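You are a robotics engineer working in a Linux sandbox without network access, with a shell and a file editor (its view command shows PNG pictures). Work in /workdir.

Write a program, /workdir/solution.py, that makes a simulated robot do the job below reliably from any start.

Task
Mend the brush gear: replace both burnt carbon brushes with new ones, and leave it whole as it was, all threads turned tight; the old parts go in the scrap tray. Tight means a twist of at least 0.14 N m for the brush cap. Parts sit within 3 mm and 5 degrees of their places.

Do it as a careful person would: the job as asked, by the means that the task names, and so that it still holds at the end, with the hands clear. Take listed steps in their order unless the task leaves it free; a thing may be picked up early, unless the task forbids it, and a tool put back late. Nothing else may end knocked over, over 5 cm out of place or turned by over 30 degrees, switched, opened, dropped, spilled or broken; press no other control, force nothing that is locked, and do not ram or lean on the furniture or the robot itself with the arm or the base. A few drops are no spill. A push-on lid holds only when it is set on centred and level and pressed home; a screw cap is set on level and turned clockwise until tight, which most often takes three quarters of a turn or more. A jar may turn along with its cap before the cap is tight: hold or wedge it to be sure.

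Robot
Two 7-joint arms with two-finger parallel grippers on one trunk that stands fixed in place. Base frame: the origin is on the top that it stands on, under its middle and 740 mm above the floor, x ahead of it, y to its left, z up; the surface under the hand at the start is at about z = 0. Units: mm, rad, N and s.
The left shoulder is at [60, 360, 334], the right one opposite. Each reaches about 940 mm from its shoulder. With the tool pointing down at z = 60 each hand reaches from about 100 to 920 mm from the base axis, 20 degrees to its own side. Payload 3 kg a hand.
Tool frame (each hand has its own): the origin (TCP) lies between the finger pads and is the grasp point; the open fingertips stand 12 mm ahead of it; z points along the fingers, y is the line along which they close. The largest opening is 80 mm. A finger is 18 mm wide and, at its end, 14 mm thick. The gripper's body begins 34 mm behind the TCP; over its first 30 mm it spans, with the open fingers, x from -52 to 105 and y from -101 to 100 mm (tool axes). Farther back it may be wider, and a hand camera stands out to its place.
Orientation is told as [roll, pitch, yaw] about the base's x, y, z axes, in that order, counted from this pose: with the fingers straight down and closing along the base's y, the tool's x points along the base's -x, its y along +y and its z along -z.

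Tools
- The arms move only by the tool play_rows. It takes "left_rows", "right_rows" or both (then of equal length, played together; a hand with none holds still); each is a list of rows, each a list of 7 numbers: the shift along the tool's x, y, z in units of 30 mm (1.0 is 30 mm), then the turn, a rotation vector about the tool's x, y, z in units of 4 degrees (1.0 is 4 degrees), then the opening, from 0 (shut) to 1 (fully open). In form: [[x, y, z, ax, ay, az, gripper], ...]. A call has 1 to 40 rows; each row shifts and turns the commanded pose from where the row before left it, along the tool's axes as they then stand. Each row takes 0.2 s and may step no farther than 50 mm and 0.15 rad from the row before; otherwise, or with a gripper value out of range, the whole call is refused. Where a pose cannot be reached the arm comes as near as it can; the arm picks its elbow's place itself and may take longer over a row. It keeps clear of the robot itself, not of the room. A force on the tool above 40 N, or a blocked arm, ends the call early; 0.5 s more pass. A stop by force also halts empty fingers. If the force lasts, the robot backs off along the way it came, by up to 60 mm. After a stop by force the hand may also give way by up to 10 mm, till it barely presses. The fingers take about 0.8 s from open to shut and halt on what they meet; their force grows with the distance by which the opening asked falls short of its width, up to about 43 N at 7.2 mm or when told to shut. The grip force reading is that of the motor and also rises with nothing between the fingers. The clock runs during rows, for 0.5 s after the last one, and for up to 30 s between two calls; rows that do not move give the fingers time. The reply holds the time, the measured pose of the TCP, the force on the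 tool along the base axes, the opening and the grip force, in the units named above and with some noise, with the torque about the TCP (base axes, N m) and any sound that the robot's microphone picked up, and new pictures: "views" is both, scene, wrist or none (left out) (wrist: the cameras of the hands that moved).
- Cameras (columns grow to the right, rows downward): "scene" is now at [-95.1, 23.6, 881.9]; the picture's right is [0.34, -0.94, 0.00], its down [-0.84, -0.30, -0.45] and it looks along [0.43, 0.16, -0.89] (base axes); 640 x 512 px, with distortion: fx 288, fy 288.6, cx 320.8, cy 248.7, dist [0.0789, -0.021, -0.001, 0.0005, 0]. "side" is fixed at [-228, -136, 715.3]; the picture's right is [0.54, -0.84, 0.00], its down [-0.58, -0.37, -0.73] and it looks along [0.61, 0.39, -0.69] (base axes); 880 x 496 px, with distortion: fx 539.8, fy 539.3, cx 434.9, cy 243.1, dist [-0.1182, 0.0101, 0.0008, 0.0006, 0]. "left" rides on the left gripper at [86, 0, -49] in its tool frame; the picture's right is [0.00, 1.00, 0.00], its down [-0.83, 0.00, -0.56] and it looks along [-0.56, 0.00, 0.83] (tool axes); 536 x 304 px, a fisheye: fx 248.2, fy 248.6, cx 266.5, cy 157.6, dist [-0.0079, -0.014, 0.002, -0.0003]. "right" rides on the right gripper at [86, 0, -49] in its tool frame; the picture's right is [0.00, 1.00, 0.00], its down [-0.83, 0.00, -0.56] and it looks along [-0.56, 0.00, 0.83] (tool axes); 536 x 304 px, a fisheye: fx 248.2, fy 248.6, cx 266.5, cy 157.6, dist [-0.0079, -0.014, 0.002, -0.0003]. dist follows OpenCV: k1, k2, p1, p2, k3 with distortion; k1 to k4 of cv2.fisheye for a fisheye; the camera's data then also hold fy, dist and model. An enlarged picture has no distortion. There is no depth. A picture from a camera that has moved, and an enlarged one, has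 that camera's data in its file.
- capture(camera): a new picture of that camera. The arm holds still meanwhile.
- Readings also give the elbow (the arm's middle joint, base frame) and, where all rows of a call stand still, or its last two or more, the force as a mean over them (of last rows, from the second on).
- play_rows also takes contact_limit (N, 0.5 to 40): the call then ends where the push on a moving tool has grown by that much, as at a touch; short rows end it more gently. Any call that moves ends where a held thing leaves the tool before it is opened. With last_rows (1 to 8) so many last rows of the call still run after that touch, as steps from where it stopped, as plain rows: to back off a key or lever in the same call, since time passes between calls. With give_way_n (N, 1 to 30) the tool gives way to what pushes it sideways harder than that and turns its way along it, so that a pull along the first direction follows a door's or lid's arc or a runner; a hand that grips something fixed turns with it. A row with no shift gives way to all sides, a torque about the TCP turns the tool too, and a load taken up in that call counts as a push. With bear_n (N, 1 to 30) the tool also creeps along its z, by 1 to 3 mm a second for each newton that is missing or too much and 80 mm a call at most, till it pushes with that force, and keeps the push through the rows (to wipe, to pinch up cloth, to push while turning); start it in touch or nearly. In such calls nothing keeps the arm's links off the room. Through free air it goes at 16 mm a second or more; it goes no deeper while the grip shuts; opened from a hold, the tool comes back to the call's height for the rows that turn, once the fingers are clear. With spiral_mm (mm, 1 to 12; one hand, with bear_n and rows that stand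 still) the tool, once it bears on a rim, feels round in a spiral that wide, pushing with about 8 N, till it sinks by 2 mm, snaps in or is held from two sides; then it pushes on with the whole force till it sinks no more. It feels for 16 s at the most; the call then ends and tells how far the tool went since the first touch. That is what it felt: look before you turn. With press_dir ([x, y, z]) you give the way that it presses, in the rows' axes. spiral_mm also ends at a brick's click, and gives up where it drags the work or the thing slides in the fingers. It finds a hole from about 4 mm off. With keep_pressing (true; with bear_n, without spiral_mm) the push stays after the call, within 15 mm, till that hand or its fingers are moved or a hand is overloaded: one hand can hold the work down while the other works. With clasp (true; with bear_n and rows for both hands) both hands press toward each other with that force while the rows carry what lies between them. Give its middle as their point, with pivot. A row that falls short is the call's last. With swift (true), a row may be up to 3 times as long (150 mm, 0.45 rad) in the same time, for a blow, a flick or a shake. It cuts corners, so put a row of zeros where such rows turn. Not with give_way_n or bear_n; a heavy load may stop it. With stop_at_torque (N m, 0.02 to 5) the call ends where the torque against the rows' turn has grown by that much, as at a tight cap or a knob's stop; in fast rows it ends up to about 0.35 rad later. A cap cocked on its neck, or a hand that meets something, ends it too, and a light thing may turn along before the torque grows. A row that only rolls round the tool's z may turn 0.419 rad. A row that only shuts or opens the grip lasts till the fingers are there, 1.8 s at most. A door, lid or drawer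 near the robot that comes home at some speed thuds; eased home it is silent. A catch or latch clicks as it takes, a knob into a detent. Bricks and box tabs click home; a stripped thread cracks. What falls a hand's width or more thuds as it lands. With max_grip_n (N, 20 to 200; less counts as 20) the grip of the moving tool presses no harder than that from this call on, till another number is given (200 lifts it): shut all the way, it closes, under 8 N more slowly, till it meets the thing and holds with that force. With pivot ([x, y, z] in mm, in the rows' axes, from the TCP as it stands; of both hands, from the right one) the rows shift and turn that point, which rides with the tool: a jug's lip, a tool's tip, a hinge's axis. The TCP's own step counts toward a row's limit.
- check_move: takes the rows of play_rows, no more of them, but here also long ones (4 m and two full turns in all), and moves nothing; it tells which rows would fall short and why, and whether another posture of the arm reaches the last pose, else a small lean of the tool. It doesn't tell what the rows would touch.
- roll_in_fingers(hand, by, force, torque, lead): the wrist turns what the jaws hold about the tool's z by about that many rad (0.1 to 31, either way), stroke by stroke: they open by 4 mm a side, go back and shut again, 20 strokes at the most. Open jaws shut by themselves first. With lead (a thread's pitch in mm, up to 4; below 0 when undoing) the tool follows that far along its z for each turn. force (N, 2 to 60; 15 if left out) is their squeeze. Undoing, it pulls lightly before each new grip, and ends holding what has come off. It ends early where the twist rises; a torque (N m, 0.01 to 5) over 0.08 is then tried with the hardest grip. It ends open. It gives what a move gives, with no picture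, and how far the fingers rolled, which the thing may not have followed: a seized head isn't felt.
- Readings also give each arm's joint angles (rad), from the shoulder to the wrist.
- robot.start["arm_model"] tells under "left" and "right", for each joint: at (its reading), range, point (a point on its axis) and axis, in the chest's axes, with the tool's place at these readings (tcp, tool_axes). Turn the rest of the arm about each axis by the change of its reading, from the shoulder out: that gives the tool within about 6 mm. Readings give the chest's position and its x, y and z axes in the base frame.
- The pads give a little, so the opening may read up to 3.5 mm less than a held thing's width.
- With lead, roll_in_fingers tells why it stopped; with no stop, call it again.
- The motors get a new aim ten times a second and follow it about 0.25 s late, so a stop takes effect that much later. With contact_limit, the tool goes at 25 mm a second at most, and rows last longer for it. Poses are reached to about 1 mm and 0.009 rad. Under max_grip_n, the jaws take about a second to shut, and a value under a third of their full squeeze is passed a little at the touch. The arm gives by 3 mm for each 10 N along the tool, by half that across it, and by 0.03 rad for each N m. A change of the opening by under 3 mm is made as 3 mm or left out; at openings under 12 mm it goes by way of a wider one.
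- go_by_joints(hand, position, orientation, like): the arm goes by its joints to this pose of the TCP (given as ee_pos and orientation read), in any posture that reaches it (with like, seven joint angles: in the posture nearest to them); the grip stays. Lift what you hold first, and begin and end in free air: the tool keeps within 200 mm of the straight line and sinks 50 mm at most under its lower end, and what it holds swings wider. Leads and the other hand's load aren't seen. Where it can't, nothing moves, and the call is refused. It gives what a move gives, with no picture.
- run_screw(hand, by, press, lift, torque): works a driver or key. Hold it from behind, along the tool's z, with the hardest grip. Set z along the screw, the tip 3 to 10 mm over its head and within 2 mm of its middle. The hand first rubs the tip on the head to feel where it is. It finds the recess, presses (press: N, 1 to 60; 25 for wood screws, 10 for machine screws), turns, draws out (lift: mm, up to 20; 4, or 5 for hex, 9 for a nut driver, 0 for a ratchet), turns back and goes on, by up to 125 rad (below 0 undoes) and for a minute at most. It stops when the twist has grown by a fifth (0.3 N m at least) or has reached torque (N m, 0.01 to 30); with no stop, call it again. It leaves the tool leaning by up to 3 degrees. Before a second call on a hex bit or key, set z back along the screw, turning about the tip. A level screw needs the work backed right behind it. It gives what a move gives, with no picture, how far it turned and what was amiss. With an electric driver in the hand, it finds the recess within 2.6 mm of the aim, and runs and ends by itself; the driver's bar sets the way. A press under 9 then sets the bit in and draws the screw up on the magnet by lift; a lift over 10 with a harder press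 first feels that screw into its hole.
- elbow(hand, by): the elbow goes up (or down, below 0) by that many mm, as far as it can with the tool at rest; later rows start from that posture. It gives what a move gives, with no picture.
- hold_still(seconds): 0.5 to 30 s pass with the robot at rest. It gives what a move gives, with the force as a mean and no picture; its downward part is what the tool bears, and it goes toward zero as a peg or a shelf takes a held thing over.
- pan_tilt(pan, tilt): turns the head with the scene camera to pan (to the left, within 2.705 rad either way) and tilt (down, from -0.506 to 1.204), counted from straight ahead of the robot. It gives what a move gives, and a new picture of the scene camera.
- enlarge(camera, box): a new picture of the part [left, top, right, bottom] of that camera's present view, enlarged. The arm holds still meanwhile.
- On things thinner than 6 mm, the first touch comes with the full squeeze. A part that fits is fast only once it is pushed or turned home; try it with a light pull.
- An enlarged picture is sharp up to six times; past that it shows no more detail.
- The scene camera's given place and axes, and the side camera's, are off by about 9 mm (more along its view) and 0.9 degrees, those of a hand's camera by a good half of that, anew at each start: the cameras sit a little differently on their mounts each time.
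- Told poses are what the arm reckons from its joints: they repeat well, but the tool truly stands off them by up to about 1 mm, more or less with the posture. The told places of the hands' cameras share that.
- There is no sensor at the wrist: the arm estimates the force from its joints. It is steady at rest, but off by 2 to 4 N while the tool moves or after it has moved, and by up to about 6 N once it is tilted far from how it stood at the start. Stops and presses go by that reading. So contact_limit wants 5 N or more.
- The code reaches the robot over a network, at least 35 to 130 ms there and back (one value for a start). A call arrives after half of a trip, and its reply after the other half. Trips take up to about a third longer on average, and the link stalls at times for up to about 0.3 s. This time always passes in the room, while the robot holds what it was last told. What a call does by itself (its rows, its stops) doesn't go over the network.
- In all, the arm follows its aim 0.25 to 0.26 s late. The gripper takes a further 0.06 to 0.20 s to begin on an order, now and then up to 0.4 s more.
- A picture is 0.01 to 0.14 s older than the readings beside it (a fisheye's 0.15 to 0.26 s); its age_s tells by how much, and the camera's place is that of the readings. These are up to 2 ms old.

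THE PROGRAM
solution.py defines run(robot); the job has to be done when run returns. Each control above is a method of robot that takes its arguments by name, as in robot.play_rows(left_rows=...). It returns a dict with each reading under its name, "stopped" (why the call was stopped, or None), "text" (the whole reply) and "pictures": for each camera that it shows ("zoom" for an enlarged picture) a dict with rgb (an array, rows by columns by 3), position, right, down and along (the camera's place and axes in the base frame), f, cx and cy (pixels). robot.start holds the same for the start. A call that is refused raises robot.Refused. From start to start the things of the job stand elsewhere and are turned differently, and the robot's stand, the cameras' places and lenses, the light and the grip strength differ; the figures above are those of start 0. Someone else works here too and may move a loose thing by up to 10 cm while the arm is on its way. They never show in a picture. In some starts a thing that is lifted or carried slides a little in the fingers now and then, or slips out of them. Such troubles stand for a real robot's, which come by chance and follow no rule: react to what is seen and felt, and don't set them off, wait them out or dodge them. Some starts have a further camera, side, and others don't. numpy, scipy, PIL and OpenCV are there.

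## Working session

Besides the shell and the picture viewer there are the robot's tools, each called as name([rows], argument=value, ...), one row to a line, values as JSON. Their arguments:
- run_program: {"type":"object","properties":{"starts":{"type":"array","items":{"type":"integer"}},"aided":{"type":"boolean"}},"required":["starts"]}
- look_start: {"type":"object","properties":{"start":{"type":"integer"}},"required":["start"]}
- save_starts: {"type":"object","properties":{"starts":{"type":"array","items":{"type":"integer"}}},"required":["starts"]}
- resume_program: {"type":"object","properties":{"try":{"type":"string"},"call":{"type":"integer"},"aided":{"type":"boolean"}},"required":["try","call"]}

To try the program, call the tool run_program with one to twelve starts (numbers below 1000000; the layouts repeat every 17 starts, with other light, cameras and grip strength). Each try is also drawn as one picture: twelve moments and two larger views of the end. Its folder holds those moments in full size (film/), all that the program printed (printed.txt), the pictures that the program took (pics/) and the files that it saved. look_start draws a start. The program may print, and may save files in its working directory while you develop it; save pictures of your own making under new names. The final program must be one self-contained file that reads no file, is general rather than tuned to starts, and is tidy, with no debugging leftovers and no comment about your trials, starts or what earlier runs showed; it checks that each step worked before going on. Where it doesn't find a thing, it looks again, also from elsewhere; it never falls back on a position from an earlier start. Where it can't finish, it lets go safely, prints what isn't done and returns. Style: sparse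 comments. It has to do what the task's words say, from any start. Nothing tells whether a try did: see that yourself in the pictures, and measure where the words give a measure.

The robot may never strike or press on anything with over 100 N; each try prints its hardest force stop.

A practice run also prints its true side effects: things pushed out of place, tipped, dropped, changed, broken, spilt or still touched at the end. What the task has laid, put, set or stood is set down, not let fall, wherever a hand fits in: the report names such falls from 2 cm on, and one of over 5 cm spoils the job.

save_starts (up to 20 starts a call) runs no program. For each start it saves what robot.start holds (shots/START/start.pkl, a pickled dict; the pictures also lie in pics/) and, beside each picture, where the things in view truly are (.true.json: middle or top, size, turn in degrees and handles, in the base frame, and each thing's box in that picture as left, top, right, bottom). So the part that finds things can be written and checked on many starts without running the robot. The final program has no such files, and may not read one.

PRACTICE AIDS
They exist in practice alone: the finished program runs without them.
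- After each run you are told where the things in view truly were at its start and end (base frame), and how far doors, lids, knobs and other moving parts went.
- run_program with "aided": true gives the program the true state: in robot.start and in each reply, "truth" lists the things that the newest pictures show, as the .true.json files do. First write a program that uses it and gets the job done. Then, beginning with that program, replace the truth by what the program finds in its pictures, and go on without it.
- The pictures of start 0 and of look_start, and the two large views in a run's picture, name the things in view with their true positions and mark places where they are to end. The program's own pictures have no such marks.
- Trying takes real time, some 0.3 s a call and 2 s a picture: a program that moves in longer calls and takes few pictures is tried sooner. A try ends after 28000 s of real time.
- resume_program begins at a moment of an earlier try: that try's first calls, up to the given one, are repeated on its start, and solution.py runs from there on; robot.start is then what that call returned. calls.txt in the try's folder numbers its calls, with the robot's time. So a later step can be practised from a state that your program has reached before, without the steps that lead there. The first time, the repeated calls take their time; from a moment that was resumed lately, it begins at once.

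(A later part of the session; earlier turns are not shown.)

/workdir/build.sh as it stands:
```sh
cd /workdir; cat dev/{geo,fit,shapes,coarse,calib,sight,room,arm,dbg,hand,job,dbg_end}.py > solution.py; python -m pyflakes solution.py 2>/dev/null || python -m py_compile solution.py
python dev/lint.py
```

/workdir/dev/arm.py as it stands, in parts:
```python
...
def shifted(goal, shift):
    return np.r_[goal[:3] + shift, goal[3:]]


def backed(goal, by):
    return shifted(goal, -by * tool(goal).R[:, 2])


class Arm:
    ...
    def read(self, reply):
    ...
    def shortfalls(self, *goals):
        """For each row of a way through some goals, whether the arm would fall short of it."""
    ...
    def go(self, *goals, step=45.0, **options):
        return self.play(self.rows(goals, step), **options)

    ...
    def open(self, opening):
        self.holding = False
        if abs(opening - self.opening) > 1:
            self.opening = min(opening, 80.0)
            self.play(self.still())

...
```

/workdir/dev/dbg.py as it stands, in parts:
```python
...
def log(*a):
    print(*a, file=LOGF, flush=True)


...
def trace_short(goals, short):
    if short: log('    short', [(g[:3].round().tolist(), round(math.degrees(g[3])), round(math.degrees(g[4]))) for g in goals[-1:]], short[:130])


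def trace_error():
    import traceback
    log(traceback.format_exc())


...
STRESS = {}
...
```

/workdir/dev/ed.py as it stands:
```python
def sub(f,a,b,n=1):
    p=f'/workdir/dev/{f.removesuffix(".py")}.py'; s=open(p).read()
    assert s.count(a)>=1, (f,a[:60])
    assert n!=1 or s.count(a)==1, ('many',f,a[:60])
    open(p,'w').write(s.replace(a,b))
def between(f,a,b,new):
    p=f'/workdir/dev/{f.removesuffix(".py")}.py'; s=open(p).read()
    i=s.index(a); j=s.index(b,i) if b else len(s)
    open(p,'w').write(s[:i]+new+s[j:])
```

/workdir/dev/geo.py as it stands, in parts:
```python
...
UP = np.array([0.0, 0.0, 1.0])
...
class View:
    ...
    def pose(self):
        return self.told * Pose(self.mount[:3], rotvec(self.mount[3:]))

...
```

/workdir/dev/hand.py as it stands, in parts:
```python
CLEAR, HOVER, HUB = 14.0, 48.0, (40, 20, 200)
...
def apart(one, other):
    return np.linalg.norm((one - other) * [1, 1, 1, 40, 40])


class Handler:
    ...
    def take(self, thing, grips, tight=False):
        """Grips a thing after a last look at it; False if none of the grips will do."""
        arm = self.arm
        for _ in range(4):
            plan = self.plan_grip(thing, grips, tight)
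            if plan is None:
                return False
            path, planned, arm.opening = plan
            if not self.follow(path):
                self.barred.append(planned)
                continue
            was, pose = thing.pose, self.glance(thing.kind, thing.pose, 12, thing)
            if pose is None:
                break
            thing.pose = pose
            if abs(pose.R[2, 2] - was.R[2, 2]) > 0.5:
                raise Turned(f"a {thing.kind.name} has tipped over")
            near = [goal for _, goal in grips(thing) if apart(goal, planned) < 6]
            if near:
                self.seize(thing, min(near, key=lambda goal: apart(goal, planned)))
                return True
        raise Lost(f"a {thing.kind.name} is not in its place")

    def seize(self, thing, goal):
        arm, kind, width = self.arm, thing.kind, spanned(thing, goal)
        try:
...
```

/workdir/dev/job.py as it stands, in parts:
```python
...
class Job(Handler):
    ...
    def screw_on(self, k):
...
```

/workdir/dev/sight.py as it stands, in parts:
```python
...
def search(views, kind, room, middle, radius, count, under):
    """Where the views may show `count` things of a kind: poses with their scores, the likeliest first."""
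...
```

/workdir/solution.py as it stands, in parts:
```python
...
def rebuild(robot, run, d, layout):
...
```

```bash
cd /workdir; grep -v "SHUN" runs/078_start174/log.txt | cut -c1-230 | grep -n "NOTE grips" ; grep -n "GLANCE" -B8 -A24 runs/078_start174/log.txt | cut -c1-230 | head -60; tail -22 runs/078_start174/log.txt | cut -c1-200 | head -8
```

```text
1:NOTE grips 22
138:NOTE grips 15
242:NOTE grips 3
279-NOTE grips 3
280-    short [([172.0, 332.0, 25.0], 6, 59)] row 4 (row 4: the arm is stretched; short by 10.0 mm and 0.0 rad; another posture of the arm reaches the last pose)
281-  t543.1 n5 p[295.  210.3 200.9] y5.9 p36.8 w61.6 f[ 4.1 -2.6  0.4] tz-0.46 e[ 240. -186.  544.] j0.5,0.2,1.3 
282-  t545.9 n5 p[267.5 253.4 161.2] y5.8 p59.0 w61.6 f[ 2.5 -5.1  0.3] tz-0.93 e[ 264. -132.  449.] j0.4,0.5,1.6 
283-  t548.6 n5 p[231.6 308.7  81.4] y5.8 p59.0 w61.6 f[ 2.3 -3.6 -1.1] tz-0.77 e[229. -82. 358.] j0.3,0.6,1.7 
284-  t550.1 n4 p[213.3 334.   60.2] y5.8 p59.0 w61.6 f[ 3.9 -4.4 -0.2] tz-0.89 e[199. -72. 270.] j0.3,0.5,1.8  right hand out of reach, approached as far as the arm can: row 3 (row 3: the arm is stretched; short by 11.0 mm and 0.
285-  t551.2 n2 p[212.9 333.4  56.6] y5.8 p59.0 w61.6 f[ 3.6 -4.4 -0.9] tz-0.78 e[200. -72. 271.] j0.3,0.5,1.8  right hand out of reach, approached as far as the arm can: row 1 (row 1: the arm is stretched; short by 8.0 mm and 0.0
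286-  t553.0 n2 p[212.5 334.2  50.4] y5.8 p59.0 w61.6 f[ 2.8 -3.2 -2.3] tz-0.68 e[201. -72. 272.] j0.5,0.4,1.7 
287:GLANCE 328 brush cap [172.3 332.   14. ] yaw-2.3 z[  0.   0. 100.] -> [170.5 332.   14. ] yaw-1.4 z[  0.   0. 100.] 0.55 
288-  t554.9 n4 p[196.9 336.4  39.8] y5.9 p59.0 w61.6 f[ 3.7 -3.5 -0.9] tz-0.67 e[208. -74. 279.] j0.7,0.1,1.6 {'contact_limit': 12}
289-  t557.0 n7 p[170.3 332.8  24.4] y5.9 p59.0 w61.6 f[ 2.4 -5.2 -0.8] tz-0.88 e[227. -81. 306.] j0.7,0.1,1.5 {'contact_limit': 12}
290-  t558.4 n2 p[170.5 332.9  24.4] y5.9 p59.0 w37.2 f[ 2.4 -5.2 -0.9] tz-0.87 e[227. -81. 306.] j0.7,0.1,1.5 {'max_grip_n': 200}
291-    short [([237.0, 314.0, 49.0], 6, 59)] row 1 (row 1: the arm would meet the robot's body; short by 27.0 mm and 0.0 rad; another posture of the arm reaches the last pose)
292-    short [([237.0, 314.0, 49.0], 6, 59)] row 1, 2, 3, 4, 5, 6 (row 1: the arm would meet the robot's body; short by 43.0 mm and 0.0 rad; another posture of the arm reaches
293-    short [([237.0, 314.0, 49.0], 6, 59)] row 1, 2 (row 1: the arm would meet the robot's body; short by 13.0 mm and 0.0 rad; another posture of the arm reaches the last po
294-    short [([237.0, 314.0, 49.0], 6, 59)] row 1 (row 1: the arm would meet the robot's body; short by 27.0 mm and 0.0 rad; another posture of the arm reaches the last pose)
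295-    short [([237.0, 314.0, 49.0], 6, 59)] row 1, 2, 3, 4 (row 1: the arm would meet the robot's body; short by 43.0 mm and 0.0 rad; another posture of the arm reaches the l
296-    short [([237.0, 314.0, 49.0], 6, 59)] row 1, 2, 3, 4 (row 1: the arm would meet the robot's body; short by 85.0 mm and 0.0 rad; another posture of the arm reaches the l
297-    short [([237.0, 314.0, 49.0], 6, 59)] row 1, 2, 3, 4, 5, 6, 7, 8, 9, 10 (row 1: the arm would meet the robot's body; short by 43.0 mm and 0.0 rad; another posture of th
298-  t582.2 n3 p[170.7 332.6  25.6] y5.9 p59.0 w37.2 f[ 2.6 -3.4 -1. ] tz-0.77 e[227. -81. 307.] j0.7,0.1,1.5  right hand out of reach, approached as far as the arm can: row 1 (row 1: the arm would meet the robot's body; short by
299-    short [([341.0, 140.0, 200.0], 6, 0)] row 1, 2, 3, 4, 5 (row 1: the arm would meet the robot's body; short by 87.0 mm and 0.0 rad; another posture of the arm reaches th
300-    short [([341.0, 140.0, 200.0], 6, 0)] row 1, 2, 3, 4, 5 (row 1: the arm would meet the robot's body; short by 44.0 mm and 0.0 rad; another posture of the arm reaches th
301-    short [([341.0, 140.0, 200.0], 6, 0)] row 1, 2, 3, 4, 5, 6, 7, 8 (row 1: the arm would meet the robot's body; short by 19.0 mm and 0.0 rad; another posture of the arm r
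302-    short [([215.0, 220.0, 49.0], 26, 59)] row 1, 2, 3, 4 (row 1: the arm would meet the robot's body; short by 27.0 mm and 0.0 rad; another posture of the arm reaches the l
303-    short [([215.0, 220.0, 49.0], 26, 59)] row 1, 2, 3, 4, 5, 6, 7, 8 (row 1: the arm would meet the robot's body; short by 44.0 mm and 0.0 rad; another posture of the arm r
304-  t583.8 n2 p[170.7 332.5  25.4] y5.9 p59.0 w37.2 f[ 2.6 -3.3 -0.9] tz-0.75 e[227. -81. 306.] j0.7,0.1,1.5  right hand out of reach, approached as far as the arm can: row 1 (row 1: the arm would meet the robot's body; short by
305-    short [([341.0, 140.0, 200.0], 26, 0)] row 1, 2, 3, 4, 5 (row 1: the arm would meet the robot's body; short by 87.0 mm and 0.0 rad; another posture of the arm reaches th
306-    short [([341.0, 140.0, 200.0], 26, 0)] row 1, 2, 3, 4, 5, 6 (row 1: the arm would meet the robot's body; short by 44.0 mm and 0.0 rad; another posture of the arm reaches
307-    short [([254.0, 354.0, 49.0], -14, 59)] row 1, 2 (row 1: the arm would meet the robot's body; short by 27.0 mm and 0.0 rad; another posture of the arm reaches the last po
308-    short [([254.0, 354.0, 49.0], -14, 59)] row 1, 2 (row 1: the arm would meet the robot's body; short by 44.0 mm and 0.0 rad; another posture of the arm reaches the last po
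309-    short [([254.0, 354.0, 49.0], -14, 59)] row 1, 2, 3 (row 1: the arm would meet the robot's body; short by 27.0 mm and 0.0 rad; another posture of the arm reaches the last
310-    short [([254.0, 354.0, 49.0], -14, 59)] row 1, 2, 3 (row 1: the arm would meet the robot's body; short by 27.0 mm and 0.0 rad; another posture of the arm reaches the last
311-    short [([254.0, 354.0, 49.0], -14, 59)] row 1, 2 (row 1: the arm would meet the robot's body; short by 44.0 mm and 0.0 rad; another posture of the arm reaches the last po
Traceback (most recent call last):
  File "solution.py", line 1973, in run
    job.screw_on(0); print('done', job.arm.reply['time'])
    ~~~~~~~~~~~~^^^
  File "solution.py", line 1879, in screw_on
    self.mount(cap, set_on)
    ~~~~~~~~~~^^^^^^^^^^^^^
  File "solution.py", line 1832, in mount
```

```bash
cd /workdir/dev; python - <<'Y'
from ed import *
sub('hand.py', '''                self.seize(thing, min(near, key=lambda goal: apart(goal, planned)))
                return True
''', '''                self.seize(thing, min(near, key=lambda goal: apart(goal, planned)))
                # Where the hand cannot rise, it leaves the way it came.
                if any(arm.shortfalls(shifted(arm.here, 60 * UP))):
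                    arm.go(backed(arm.here, HOVER), step=6, contact_limit=12)
                return True
''')
sub('dbg.py', 'short[:130]', 'short[:260]')
Y
cd ..; cat > tmp/exp.py <<'Y'
def run(robot):
    STRESS['p'] = {}
    job = rebuild(robot, '075_start174', 'screwing on cap 1', 4)
    real = job.any_grips
    job.any_grips = lambda t: real(t)[:3] if t.pose.p[0] < 180 else real(t)
    try:
        job.screw_on(0); print('done', job.arm.reply['time'])
    except Exception as e:
        trace_error(); print('failed', e)
Y
bash resume.sh tmp/exp.py
```

```text
(no output)
```

resume_program(try="075_start174", call=225)

```text
start 174: the program ran to its end; ended at 596 s after 224 calls; force stops 0; side effects: none; picture: runs/079_start174/film.png
truly, at the start (base frame, mm): new carbon brush middle [225.0, 216.0, 23.0], turned -112.0 degrees; new carbon brush middle [255.0, 184.0, 23.0], turned 30.0 degrees; brush guard middle [325.0, 99.0, 104.0], turned -135.0 degrees; scrap top [485.0, 221.0, 4.0], turned 169.0 degrees; leaflet middle [596.0, 25.0, 133.0], turned -140.0 degrees; yellow coil middle [559.0, 495.0, 12.0], turned -116.0 degrees; scrap tray middle [485.0, 221.0, 15.0], turned 169.0 degrees; blue coil middle [626.0, 428.0, 12.0], turned -139.0 degrees; blue coil middle [626.0, 569.0, 12.0], turned -150.0 degrees; hand nut middle [668.0, 350.0, 8.0], turned -135.0 degrees; red coil middle [689.0, 499.0, 12.0], turned -155.0 degrees; connection board middle [757.0, 403.0, 9.0], turned -135.0 degrees
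truly, at the end (base frame, mm): new carbon brush middle [300.0, 74.0, 81.0], turned -135.0 degrees; new carbon brush middle [350.0, 124.0, 81.0], turned 45.0 degrees; brush cap middle [350.0, 124.0, 94.0], turned 120.0 degrees; brush cap middle [303.0, 249.0, 14.0], turned 150.0 degrees; brush guard middle [177.0, 93.0, 30.0], turned -135.0 degrees; burnt carbon brush middle [510.0, 216.0, 27.0], turned -135.0 degrees; burnt carbon brush middle [460.0, 227.0, 27.0], turned -135.0 degrees; scrap top [486.0, 221.0, 4.0], turned 169.0 degrees; scrap tray middle [486.0, 221.0, 15.0], turned 169.0 degrees; leaflet middle [596.0, 25.0, 133.0], turned -140.0 degrees; hand nut middle [668.0, 350.0, 8.0], turned -135.0 degrees; blue coil middle [626.0, 428.0, 12.0], turned -139.0 degrees; yellow coil middle [559.0, 495.0, 12.0], turned -116.0 degrees
done 595.4
```

```bash
cd /workdir; grep -m3 "no clear posture" runs/079_start174/log.txt; grep -n "GLANCE" -A22 runs/079_start174/log.txt | cut -c1-190 | head -48; grep -n "MISS" -B14 -A3 runs/075_start172/log.txt runs/075_start175/log.txt -h | cut -c1-210
```

```text
    short [([172.0, 332.0, 20.0], 6, 0)] row 4, 5, 6 (row 4: the arm would meet the other arm; short by 36.0 mm and 0.279 rad; no clear posture reaches the last pose from here)
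    short [([172.0, 332.0, 20.0], 6, 0)] row 7, 8 (row 7: the arm would meet the robot's body; short by 83.0 mm and 0.0 rad; no clear posture reaches the last pose from here)
    short [([172.0, 332.0, 20.0], 6, 0)] row 2, 3, 4 (row 2: the arm would meet the other arm; short by 47.0 mm and 0.0 rad; no clear posture reaches the last pose from here)
54:GLANCE 60 brush cap [172.3 332.   14. ] yaw-2.3 z[  0.   0. 100.] -> [170.5 332.1  14. ] yaw-1.6 z[  0.   0. 100.] 0.54 
55-  t375.2 n4 p[196.4 334.1  40.5] y5.9 p59.0 w61.6 f[ 3.1 -4.6  0.8] tz-0.84 e[206. -70. 302.] j0.3,0.5,1.6 {'contact_limit': 12}
56-  t377.2 n7 p[170.9 332.7  24.8] y5.9 p59.0 w61.6 f[ 2.7 -5.  -0.6] tz-0.87 e[205. -68. 320.] j0.3,0.5,1.5 {'contact_limit': 12}
57-  t378.6 n2 p[170.9 332.6  24.6] y5.9 p59.0 w37.2 f[ 2.8 -4.9 -0.6] tz-0.85 e[205. -68. 320.] j0.3,0.5,1.5 {'max_grip_n': 200}
58-    short [([171.0, 333.0, 85.0], 6, 59)] row 1 (row 1: the arm would meet the robot's body; short by 60.0 mm and 0.0 rad; no clear posture reaches the last pose from here)
59-  t381.3 n9 p[210.9 333.7  49.2] y5.9 p59.0 w37.2 f[ 2.3 -4.7 -1.8] tz-0.77 e[198. -72. 267.] j0.4,0.5,1.7 {'contact_limit': 12}
60-  t405.1 n6 p[196.6 313.4  53.3] y5.9 p58.7 w37.2 f[ 3.7 -4.6 -1. ] tz-0.87 e[250. -95. 349.] j0.7,0.2,1.5 
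61-  t406.1 n2 p[196.2 309.1  52.2] y5.9 p58.7 w37.2 f[ 4.  -4.4 -1.3] tz-0.72 e[253. -97. 354.] j0.6,0.2,1.5 
62-  t407.5 n4 p[196.7 309.8  36.3] y5.9 p58.7 w37.2 f[ 2.4 -4.  -0.5] tz-0.73 e[250. -94. 341.] j0.6,0.2,1.5 {'contact_limit': 8}
63-  t410.3 n16 p[196.1 310.4  24.8] y5.9 p58.7 w37.2 f[ 2.7 -4.2  0.8] tz-0.76 e[246. -92. 330.] j0.6,0.2,1.5 {'contact_limit': 6} stopped in row 11 (right hand): the force on the tool chan
64-  t411.3 n1 p[196.1 310.4  24.7] y5.9 p58.7 w56.1 f[ 2.8 -3.9 -0.1] tz-0.76 e[246. -92. 330.] j0.6,0.2,1.5 
65-  t412.5 n3 p[226.9 312.8  43.3] y5.9 p58.7 w56.1 f[ 3.5 -4.1  0. ] tz-0.85 e[243. -90. 317.] j0.6,0.2,1.6 
66-  t413.9 n1 p[227.  312.8  43.3] y5.9 p58.7 w0.0 f[ 3.4 -4.1  0.1] tz-0.86 e[243. -90. 317.] j0.6,0.2,1.6 
67-NOTE grips 64
68-    short [([196.0, 310.0, 20.0], 124, 0)] row 2, 3, 4, 5, 6 (row 2: the arm is stretched; short by 4.0 mm and 0.314 rad; no clear posture reaches the last pose from here; it does with th
69-    short [([196.0, 310.0, 20.0], 124, 0)] row 8, 9 (row 8: the arm would meet the robot's body; short by 11.0 mm and 0.0 rad; no clear posture reaches the last pose from here; it does wi
70-  t416.2 n5 p[227.1 312.7 201.1] y5.9 p58.7 w0.0 f[ 5.  -3.3  0.2] tz-0.69 e[ 256. -113.  419.] j0.7,0.3,1.6 
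71-  t419.2 n5 p[260.7 261.7 201.2] y40.5 p41.4 w0.0 f[ 5.7 -2.7 -0.2] tz-0.82 e[197. -83. 440.] j0.2,0.2,1.9 
72-  t420.9 n5 p[292.6 210.1 201. ] y75.1 p24.2 w0.0 f[ 4.9 -0.3  0.4] tz-0.38 e[ 169. -139.  549.] j0.2,-0.1,1.5 
73-  t422.5 n5 p[326.8 159.1 200.6] y109.7 p6.9 w0.0 f[ 2.3 -2.9  0.9] tz-0.18 e[ 155. -214.  611.] j0.3,-0.2,0.9 
74-  t424.1 n5 p[340.2 138.8 200.7] y123.5 p0.0 w0.0 f[ 3.4 -0.6  1.5] tz0.07 e[ 154. -236.  621.] j0.3,-0.1,0.8 
75-  t425.2 n0 p[340.2 138.8 200.9] y123.2 p0.2 w0.0 f[ 3.2 -0.4  2.7] tz0.04 e[ 164. -241.  620.] j0.4,-0.2,0.8 SHUN
76-    short [([196.0, 310.0, 20.0], 124, 0)] row 3, 4 (row 3: the arm would meet the robot's body; short by 50.0 mm and 0.0 rad; no clear posture reaches the last pose from here; it does wi
--
134:GLANCE 153 brush cap [196. 310.  14.] yaw5.9 z[  0.   0. 100.] -> [198.4 309.3  14. ] yaw2.5 z[  0.   0. 100.] 0.63 
135-  t473.6 n3 p[210.9 309.9  47. ] y183.3 p-25.0 w62.3 f[1.5 0.1 1.3] tz-0.15 e[199. -92. 458.] j0.3,0.2,1.0 {'contact_limit': 12}
136-  t475.4 n6 p[198.7 309.4  20.5] y183.3 p-25.0 w62.3 f[ 3.5 -0.2  2.7] tz-0.21 e[197. -85. 445.] j0.3,0.2,0.9 {'contact_limit': 12}
137-  t476.8 n2 p[198.7 309.4  20.4] y183.3 p-25.0 w37.2 f[ 3.5 -0.2  2.7] tz-0.22 e[197. -85. 445.] j0.3,0.2,0.9 {'max_grip_n': 200}
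138-  t480.2 n3 p[198.  309.2  32.1] y183.3 p-25.0 w37.2 f[ 1.3 -1.6 -0.9] tz-0.18 e[197. -88. 453.] j0.3,0.2,0.9 
139-  t481.9 n5 p[230.  266.3  49.1] y207.3 p-25.0 w37.2 f[ 3.  -2.5  0.7] tz-0.31 e[ 206. -101.  468.] j0.3,0.0,1.1 
140-  t483.5 n5 p[250.9 238.   48.3] y223.3 p-25.0 w37.2 f[ 3.6 -0.6 -0.7] tz-0.41 e[ 212. -107.  473.] j0.3,-0.1,1.2 
141-  t484.9 n4 p[250.3 238.9  32.7] y223.3 p-25.0 w37.2 f[ 4.4 -1.   1.7] tz-0.42 e[ 214. -103.  464.] j0.3,-0.1,1.2 {'contact_limit': 8}
142-  t487.8 n17 p[250.1 239.   20.3] y223.3 p-25.0 w37.2 f[ 3.7 -1.4  2.2] tz-0.4 e[ 215. -100.  456.] j0.3,-0.1,1.2 {'contact_limit': 6} stopped in row 11 (right hand): the force on the to
143-  t488.8 n1 p[250.1 239.   20.2] y223.3 p-25.0 w56.1 f[ 3.8 -1.4  1.7] tz-0.4 e[ 215. -100.  456.] j0.3,-0.1,1.2 
144-  t490.0 n3 p[260.4 248.5  52. ] y223.3 p-25.0 w56.1 f[ 2.8 -1.9  0.1] tz-0.38 e[ 215. -103.  463.] j0.4,-0.1,1.2 
145-  t491.4 n1 p[260.5 248.2  50.8] y223.3 p-25.0 w0.0 f[ 3.3 -0.9  0.8] tz-0.35 e[ 215. -103.  463.] j0.4,-0.1,1.2 
146-NOTE grips 44
147-  t493.6 n5 p[252.6 240.6  68.6] y233.9 p-6.2 w61.6 f[ 1.6 -0.4  0.9] tz-0.13 e[ 194. -131.  525.] j0.3,-0.3,0.8 
148-  t495.0 n4 p[250.1 238.2  68.2] y237.4 p0.0 w61.6 f[1.4 0.5 1.5] tz-0.07 e[ 188. -138.  536.] j0.3,-0.3,0.6 
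149:GLANCE 171 brush cap [250. 238.  14.] yaw43.3 z[  0.   0. 100.] -> [249.6 236.6  14. ] yaw3.7 z[  0.   0. 100.] 0.66 
150-  t497.1 n4 p[249.6 236.9  49.6] y237.4 p0.0 w61.6 f[ 2.6 -1.1  0.1] tz0.0 e[ 192. -132.  527.] j0.3,-0.4,0.6 {'contact_limit': 12}
151-  t498.9 n6 p[249.1 236.4  20.5] y237.4 p0.0 w61.6 f[ 2.7 -1.1  2.9] tz-0.04 e[ 193. -119.  510.] j0.3,-0.4,0.6 {'contact_limit': 12}
152-  t500.8 n2 p[249.1 236.3  20.4] y237.4 p0.0 w37.2 f[ 2.9 -1.1  3.1] tz-0.04 e[ 193. -119.  510.] j0.3,-0.4,0.6 {'max_grip_n': 200}
153-  t502.1 n3 p[250.1 236.4  32.2] y237.4 p0.0 w37.2 f[ 3.  -1.4  1.9] tz-0.07 e[ 192. -124.  517.] j0.3,-0.4,0.6 
154-  t504.4 n6 p[300.5 179.4 142.6] y238.1 p0.0 w37.2 f[ 1.6 -0.2  1.1] tz-0.1 e[ 179. -199.  592.] j0.4,-0.2,0.7 
155-  t506.2 n5 p[351.7 121.7 142.4] y238.8 p0.1 w37.2 f[2.2 0.5 2. ] tz-0.06 e[ 184. -227.  605.] j0.4,-0.2,0.6 
156-GRIP 180 brush cap [0.2 0.  6.4] -> [ 0.1 -0.1  0.3] -0.0 0.40 0.43  [351.8 122.  135.7] yaw-31.4 z[ -0.  -0. 100.] 
157-  t507.9 n3 p[351.3 122.8 129. ] y238.8 p0.1 w37.2 f[ 3.  -1.   0.6] tz-0.04 e[ 190. -221.  599.] j0.4,-0.2,0.6 {'contact_limit': 8}
290-STEP putting the guard back 512.5 call 314
291-NOTE grips 30
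292-  t515.1 n4 p[159.5  75.6 140.3] y224.9 p0.0 w37.5 f[ 0.1 -1.1 -2.8] tz0.13 e[  93. -263.  644.] j0.5,-0.1,0.5 
293-  t516.4 n3 p[159.   76.  103.3] y224.9 p0.0 w37.5 f[-0.3 -1.8  1.1] tz0.03 e[ 117. -236.  631.] j0.4,-0.2,0.4 
294-GLANCE 318 guard [160.   76.   19.4] yaw44.9 z[  0.   0. 100.] -> [161.3  75.7  19.4] yaw44.6 z[  0.   0. 100.] 0.74 
295-  t518.0 n1 p[162.1  75.4  86.4] y224.6 p0.0 w37.5 f[ 0.5 -0.8 -1.9] tz0.03 e[ 128. -224.  623.] j0.4,-0.3,0.4 
296-  t520.0 n7 p[161.1  75.5  55.6] y224.6 p0.0 w37.5 f[ 0.3 -0.7 -1.3] tz0.07 e[ 137. -199.  607.] j0.3,-0.3,0.3 {'contact_limit': 12}
297-  t521.4 n2 p[161.   75.6  55.8] y224.6 p0.0 w13.5 f[ 0.5 -0.6 -0.9] tz0.06 e[ 137. -199.  607.] j0.3,-0.3,0.3 {'max_grip_n': 200}
298-  t522.7 n3 p[161.4  75.6  68.1] y224.6 p0.0 w13.5 f[-0.3 -2.  -2.5] tz-0.03 e[ 133. -209.  614.] j0.3,-0.3,0.3 
299-  t524.8 n6 p[243.5  86.2 183.8] y224.8 p0.1 w13.5 f[-2.7 -1.7 -0.7] tz0.03 e[ 102. -273.  646.] j0.4,-0.0,0.7 
300-  t526.4 n5 p[325.2  97.7 183.9] y224.9 p0.1 w13.5 f[ 0.6 -0.4 -1.5] tz0.05 e[ 141. -255.  632.] j0.3,-0.1,0.7 
301-GRIP 326 guard [ 0.2  0.  36.4] -> [ 0.2 -0.   0.1] 0.0 0.75 0.57  [325.7  98.  147.4] yaw44.8 z[ -0.   0. 100.] 
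302-  t528.3 n2 p[326.   97.4 174.5] y224.9 p0.1 w13.5 f[ 1.7 -1.3 -1. ] tz0.11 e[ 146. -251.  630.] j0.3,-0.1,0.7 
303-  t529.9 n7 p[326.   97.5 160.6] y224.9 p0.1 w13.5 f[ 0.4 -0.9 -1.7] tz-0.04 e[ 153. -245.  625.] j0.3,-0.1,0.6 {'contact_limit': 8} stopped in row 5 (right hand): the force on the tool changed by as much a
304:NOTE MISS guard
305-  t533.5 n3 p[326.   97.4 175.7] y224.9 p0.1 w13.5 f[ 0.6 -0.9 -2.9] tz-0.13 e[ 146. -252.  630.] j0.4,-0.1,0.7 
306-  t535.3 n5 p[306.9 108.8 178.8] y201.6 p0.1 w13.5 f[ 1.7 -2.7 -2.1] tz0.09 e[ 140. -249.  630.] j0.3,-0.1,0.7 
307-  t537.0 n5 p[275.7 128.  178.5] y162.7 p0.1 w13.5 f[ 1.9 -1.  -2.1] tz0.04 e[ 132. -240.  629.] j0.3,-0.1,0.7 
--
262-  t439.5 n2 p[465.8 291.9  67.8] y223.1 p0.0 w62.1 f[-0.6  0.2  1.4] tz0.23 e[ 253. -109.  416.] j0.3,-0.3,1.0 
263-GLANCE 287 brush cap [466. 292.  14.] yaw-45.1 z[  0.   0. 100.] -> [461.5 298.6  14. ] yaw8.3 z[  0.   0. 100.] 0.68 
264-NOTE grips 47
265-  t442.0 n4 p[461.8 298.6  68.2] y223.6 p0.0 w62.1 f[-0.7  0.6  0.6] tz0.16 e[ 250. -106.  411.] j0.3,-0.3,1.0 
266-GLANCE 290 brush cap [461.5 298.6  14. ] yaw8.3 z[  0.   0. 100.] -> [461.5 298.3  14. ] yaw-2.5 z[  0.   0. 100.] 0.62 
267-  t443.5 n1 p[461.8 298.3  51. ] y223.6 p0.0 w62.1 f[-1.1 -0.4  1.1] tz0.15 e[ 251. -104.  401.] j0.3,-0.3,1.0 
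268-  t445.5 n7 p[461.5 298.   19. ] y223.6 p0.0 w62.1 f[-0.9  0.  -1.4] tz0.18 e[ 252. -100.  379.] j0.3,-0.3,1.0 {'contact_limit': 12}
269-  t447.0 n2 p[461.7 298.   19.1] y223.6 p0.0 w37.0 f[-1.5 -0.2 -0.7] tz0.15 e[ 252. -100.  379.] j0.3,-0.3,1.0 {'max_grip_n': 200}
270-  t448.2 n3 p[461.4 297.8  31.1] y223.6 p0.0 w36.8 f[-1.8 -0.5 -0.4] tz0.08 e[ 252. -102.  387.] j0.3,-0.3,1.0 
271-  t450.2 n6 p[410.4 231.6 141.2] y228.4 p-0.0 w36.8 f[-0.3  0.7  0.5] tz0.18 e[ 228. -163.  533.] j0.3,-0.3,0.9 
272-  t451.9 n5 p[283.2  67.4 142.1] y240.2 p-0.0 w36.8 f[ 0.   0.  -0.1] tz0.21 e[ 141. -260.  634.] j0.5,-0.1,0.6 
273-  t453.5 n5 p[232.1   1.5 141.9] y245.0 p-0.0 w36.8 f[0.  0.  0.5] tz0.07 e[  78. -296.  654.] j0.6,0.1,0.5 
274-  t454.6 n2 p[229.5   2.8 141.9] y245.0 p-0.0 w36.8 f[ 0.  -0.3  0.6] tz0.16 e[  77. -296.  654.] j0.6,0.1,0.5 
275-GRIP 300 brush cap [ 0.3 -0.   5.1] -> [-1.2  0.5 12.5] -0.0 0.13 0.42 SLID [229.6   1.8 124.3] yaw-24.8 z[ -0.   0. 100.] 
276:NOTE MISS brush cap
277-  t458.8 n5 p[273.6 206.  140.5] y245.0 p-0.0 w36.8 f[ 0.2  1.6 -0.5] tz0.16 e[ 185. -187.  581.] j0.5,-0.3,0.7 
278-  t461.6 n4 p[300.3 328.1 140.8] y245.0 p-0.0 w36.8 f[-2.1  1.3  0.7] tz0.16 e[ 164. -100.  502.] j0.1,-0.1,1.0 
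279-  t463.1 n4 p[300.6 328.3  46.1] y245.0 p-0.0 w36.8 f[-0.4  0.2 -0.5] tz0.13 e[175. -78. 453.] j0.1,-0.1,0.8 
```

```bash
cd /workdir; grep -n "GEAR\|SITS\|HOLDER" runs/075_start172/log.txt | cut -c1-170; sed -n 39,47p runs/075_start172/log.txt | cut -c1-170;  tail -22 runs/075_start172/log.txt | cut -c1-210; grep -c "MISS guard" runs/0[5-7]*/log.txt | grep -v ":0"
```

```text
28:GEAR guard [326.5  97.6   0. ] yaw44.9 z[  0.   0. 100.]  [ -4.5  -6.    3.2 -11.4   1.    4.3]
40:SITS 50 guard [-0.4  0.1  0. ] 0.96 0.80 [326.1  97.6  93.4] 
55:SITS 67 brush cap [-0.9  0.6 -0. ] 0.70 0.55 [350.4 122.9  94. ] 
89:SITS 105 brush cap [-1.   0.7 -0. ] 0.83 0.54 [300.7  73.5  94. ] 
121:SITS 140 burnt brush [ 0.8 -0.8 -0. ] 0.66 0.40 [352.1 121.5  81. ] 
138:SITS 160 burnt brush [ 0.2 -0.1  4. ] 0.53 0.28 [301.9  72.8  85. ] 
166:HOLDER 0 [0.4 0.4 0. ] 0.84
173:SITS 197 new brush [ 0.  -0.  -2.6] 0.91 0.65 [351.4 122.2  78.4] 
193:HOLDER 1 [ 0.6 -0.2  0.2] 0.80
200:SITS 223 new brush [-0.1  0.1 -2.5] 0.77 0.51 [301.6  72.9  78.5] 
243:SITS 266 brush cap [ 0.1 -0.   0.7] 0.32 0.21 [350.5 122.9  94.7] 
289:SITS 314 brush cap [ 0.3 -0.3 -1.8] 0.38 0.29 [301.   73.3  92.2] 
335:SITS 362 guard [ 0.4 -0.1  0.4] 1.00 0.85 [326.5  97.5  93.8] 
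  t67.4 n4 p[325.9  97.  178.1] y44.9 p-0.0 w33.4 f[-0.6 -1.  -0.3] tz0.13 e[ 130. -245.  631.] j0.1,-0.0,0.7 
SITS 50 guard [-0.4  0.1  0. ] 0.96 0.80 [326.1  97.6  93.4] 
  t68.8 n1 p[325.9  97.4 160.2] y44.9 p-0.0 w33.4 f[ 0.7 -0.7 -0.9] tz0.09 e[ 136. -236.  626.] j0.1,-0.0,0.6 
  t70.8 n7 p[325.9  97.7 129.6] y44.9 p-0.0 w33.4 f[ 0.6 -1.5 -0.9] tz0.06 e[ 147. -220.  616.] j0.1,-0.0,0.6 {'contact_limit': 12}
  t72.3 n2 p[326.   97.7 129.3] y44.9 p-0.0 w13.5 f[ 0.3 -1.5 -0.3] tz0.05 e[ 147. -219.  616.] j0.1,-0.0,0.6 {'max_grip_n': 200} heard: pop
  t77.3 n8 p[326.   97.3 176.2] y44.9 p-0.0 w13.5 f[-0.3 -0.4 -1.7] tz0.06 e[ 132. -244.  631.] j0.1,-0.0,0.7 
  t80.0 n6 p[161.2  76.7 176.8] y44.9 p0.0 w13.5 f[ 1.5 -1.2 -0.6] tz0.04 e[  75. -288.  652.] j0.2,0.0,0.6 
  t81.6 n5 p[160.9  77.   82.9] y44.9 p0.0 w13.5 f[ 1.  -1.  -1.6] tz0.15 e[ 105. -214.  623.] j0.1,-0.1,0.4 
  t83.8 n4 p[159.   75.3  68.4] y44.9 p0.0 w13.5 f[ 0.6 -1.4 -1.4] tz0.13 e[ 109. -203.  616.] j0.1,-0.1,0.3 {'contact_limit': 8}
  t552.6 n1 p[214.4 164.9  85.9] y84.6 p0.0 w38.5 f[-0.2 -3.5 -1.3] tz0.08 e[ 138. -172.  589.] j0.2,-0.1,0.5 
  t554.5 n6 p[214.2 164.8  55.6] y84.6 p0.0 w38.5 f[-1.  -1.8 -0.4] tz0.08 e[ 145. -155.  574.] j0.1,-0.2,0.4 {'contact_limit': 12}
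  t555.9 n2 p[214.2 164.7  55.5] y84.6 p0.0 w13.5 f[-1.  -1.9 -0.4] tz0.1 e[ 145. -155.  574.] j0.1,-0.2,0.4 {'max_grip_n': 200}
  t557.2 n3 p[214.4 164.4  67.3] y84.6 p0.0 w13.5 f[-0.1 -1.2 -2.6] tz0.01 e[ 143. -162.  580.] j0.2,-0.2,0.5 
  t558.9 n5 p[219.7 161.7 184.1] y92.4 p0.0 w13.5 f[-0.5 -0.6 -2.1] tz0.0 e[ 117. -226.  627.] j0.2,-0.1,0.7 
  t560.5 n5 p[251.5 143.1 183.6] y131.4 p0.0 w13.5 f[-0.5 -1.  -1.5] tz0.04 e[ 125. -236.  629.] j0.3,-0.1,0.7 
  t562.2 n5 p[282.8 124.6 184.2] y170.3 p0.1 w13.5 f[-0.2 -0.6 -1.6] tz-0.02 e[ 134. -245.  631.] j0.4,-0.1,0.7 
  t564.0 n5 p[313.3 106.2 183.8] y209.3 p0.1 w13.5 f[-0.2 -1.6 -0.9] tz0.06 e[ 138. -252.  632.] j0.3,-0.1,0.7 
  t565.6 n5 p[325.4  98.9 184.5] y224.9 p0.1 w13.5 f[ 0.  -0.1 -2.2] tz0.03 e[ 142. -255.  632.] j0.4,-0.1,0.7 
GRIP 354 guard [-0.3 -0.  36.1] -> [-0.6  0.4 -1.3] 0.0 0.74 0.57  [325.3  97.8 149.7] yaw44.7 z[ -1.   0. 100.] 
  t567.5 n2 p[326.8  98.5 171.7] y224.9 p0.1 w13.5 f[ 0.6 -2.  -1.3] tz0.11 e[ 148. -250.  629.] j0.3,-0.1,0.7 
  t569.5 n7 p[327.3  98.3 138.5] y224.9 p0.1 w13.5 f[-1.4 -0.9 -1.2] tz0.11 e[ 165. -236.  617.] j0.3,-0.2,0.6 {'contact_limit': 8}
  t572.0 n11 p[327.1  99.5 130.8] y224.9 p0.1 w13.5 f[0.5 0.2 1.1] tz-0.02 e[ 169. -232.  614.] j0.3,-0.2,0.6 {'contact_limit': 8} stopped in row 9 (right hand): the force on the tool changed by as much as was 
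  t574.2 n8 p[327.4  99.9 130.5] y224.9 p0.1 w13.5 f[-1.6 -2.4 17.1] tz-0.03 e[ 170. -232.  614.] j0.3,-0.2,0.6 {'bear_n': 18}
  t576.5 n8 p[327.  100.2 129.7] y224.9 p0.1 w13.5 f[-4.7 -7.9 27.3] tz0.02 e[ 170. -231.  613.] j0.3,-0.2,0.6 {'bear_n': 26} heard: snap
  t577.9 n1 p[326.9 100.1 129.6] y224.9 p0.1 w31.5 f[ 0.1 -2.3 -0.4] tz0.04 e[ 170. -232.  613.] j0.3,-0.2,0.6 
  t579.3 n4 p[325.9  98.5 188.2] y224.9 p0.1 w31.5 f[-0.3 -2.  -1.9] tz-0.08 e[ 141. -257.  633.] j0.4,-0.1,0.7 
SITS 362 guard [ 0.4 -0.1  0.4] 1.00 0.85 [326.5  97.5  93.8] 
STEP taking the hand away 579.3 call 362
  t581.4 n4 p[327.   97.9 259.5] y224.9 p0.0 w31.5 f[-1.2 -1.1 -0.1] tz0.04 e[ 111. -282.  647.] j0.4,-0.0,0.9 
  t582.6 n3 p[327.   97.9 259.5] y224.9 p0.0 w31.5 f[-1.3 -1.  -0.1] tz0.06 e[ 111. -282.  647.] j0.4,-0.0,0.9 
STEP end 582.6 call 365
runs/051_start83/log.txt:1
runs/054_start1/log.txt:2
runs/056_start115/log.txt:1
runs/057_start132/log.txt:5
runs/065_start151/log.txt:2
runs/068_start162/log.txt:1
runs/075_start172/log.txt:1
```

```bash
cd /workdir; python - <<'Y'
import glob,re
rows=[]
for f in sorted(glob.glob('runs/0[5-7]*/log.txt')):
    t=open(f).read()
    if 'STEP putting the guard back' not in t or 'STEP taking off the guard' not in t: continue
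    a=t.split('STEP taking off the guard')[1]
    m=re.search(r"p\[\s*([-\d.]+)\s+([-\d.]+)\s+([-\d.]+)\s*\] y([-\d.]+) .*max_grip_n",a)
    b=t.split('STEP putting the guard back')[1]
    s=re.findall(r"p\[\s*([-\d.]+)\s+([-\d.]+)\s+([-\d.]+)\s*\] y([-\d.]+) .*heard: snap",b)
    if not s: print(f,'no snap',b.count('MISS guard')); continue
    s=s[-1]
    rows.append((round(float(s[3])-float(m[4])), round(float(s[0])-float(m[1]),1), round(float(s[1])-float(m[2]),1), b.count('MISS guard'), b.count('SLID'), f[5:-8]))
for r in sorted(rows): print(*r, end=' | ')
Y
```

```text
runs/057_start132/log.txt no snap 5
-90 -0.9 1.1 0 0 052_start65 | 0 -2.0 0.2 0 0 055_start106 | 0 -1.7 -0.6 0 0 056_start110 | 0 -1.7 0.2 0 0 056_start112 | 0 -1.6 0.8 0 0 056_start113 | 0 -1.1 1.1 0 0 057_start118 | 0 -0.9 -0.2 0 0 052_start84 | 0 -0.7 -0.1 0 0 054_start77 | 0 -0.7 0.5 0 0 068_start164 | 0 -0.4 -0.2 2 2 065_start151 | 0 0.0 0.0 0 0 052_start83 | 0 0.0 0.9 0 0 068_start169 | 0 0.1 0.1 0 0 068_start166 | 0 0.1 0.2 0 0 075_start179 | 0 0.8 1.1 0 0 055_start100 | 0 1.7 -0.7 1 0 056_start115 | 90 -1.2 0.3 0 0 057_start122 | 180 -1.7 0.6 0 0 075_start173 | 180 -1.4 0.0 0 0 075_start178 | 180 -1.3 1.3 0 0 075_start180 | 180 -1.2 1.4 0 0 075_start177 | 180 -1.1 -0.8 0 0 075_start176 | 180 -0.9 -0.9 0 0 056_start111 | 180 -0.9 -0.7 2 2 054_start1 | 180 -0.8 -0.4 0 0 055_start101 | 180 -0.7 -0.3 0 0 061_start132 | 180 -0.7 0.7 0 0 075_start175 | 180 -0.7 1.3 0 0 057_start117 | 180 -0.6 -0.8 0 0 075_start170 | 180 -0.5 -0.5 0 0 055_start107 | 180 -0.5 0.5 0 0 055_start105 | 180 -0.5 0.7 0 0 057_start121 | 180 -0.4 -0.4 0 0 056_start116 | 180 -0.4 0.1 0 0 075_start181 | 180 -0.4 1.2 1 1 068_start162 | 180 -0.3 -0.5 0 0 057_start126 | 180 -0.2 -0.2 0 0 055_start108 | 180 -0.1 -0.4 0 0 075_start171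 | 180 -0.1 0.0 0 0 052_start31 | 180 -0.1 0.0 0 0 054_start70 | 180 0.0 0.2 0 0 055_start102 | 180 0.1 -0.1 0 0 052_start63 | 180 0.1 -0.1 0 0 061_start129 | 180 0.1 0.0 0 0 051_start29 | 180 0.1 0.1 0 0 055_start104 | 180 0.1 0.2 0 0 056_start114 | 180 0.2 0.2 0 0 054_start72 | 180 0.2 0.5 0 0 057_start109 | 180 0.3 0.2 0 0 055_start103 | 180 0.4 0.5 0 0 057_start131 | 180 0.9 1.0 1 1 051_start83 | 180 1.0 2.5 1 0 075_start172 | 
```

```bash
cd /workdir; sed -i "s/^STRESS\['p'\] = .*/STRESS['p'] = {'guard': 0.7, 'brush cap': 0.4, 'new brush': 0.4, 'burnt brush': 0.25}/" dev/dbg.py; bash build.sh
```

```text
attr? 1099 job __dict__
unused: ['VERBOSE', 'TRUTH']
```

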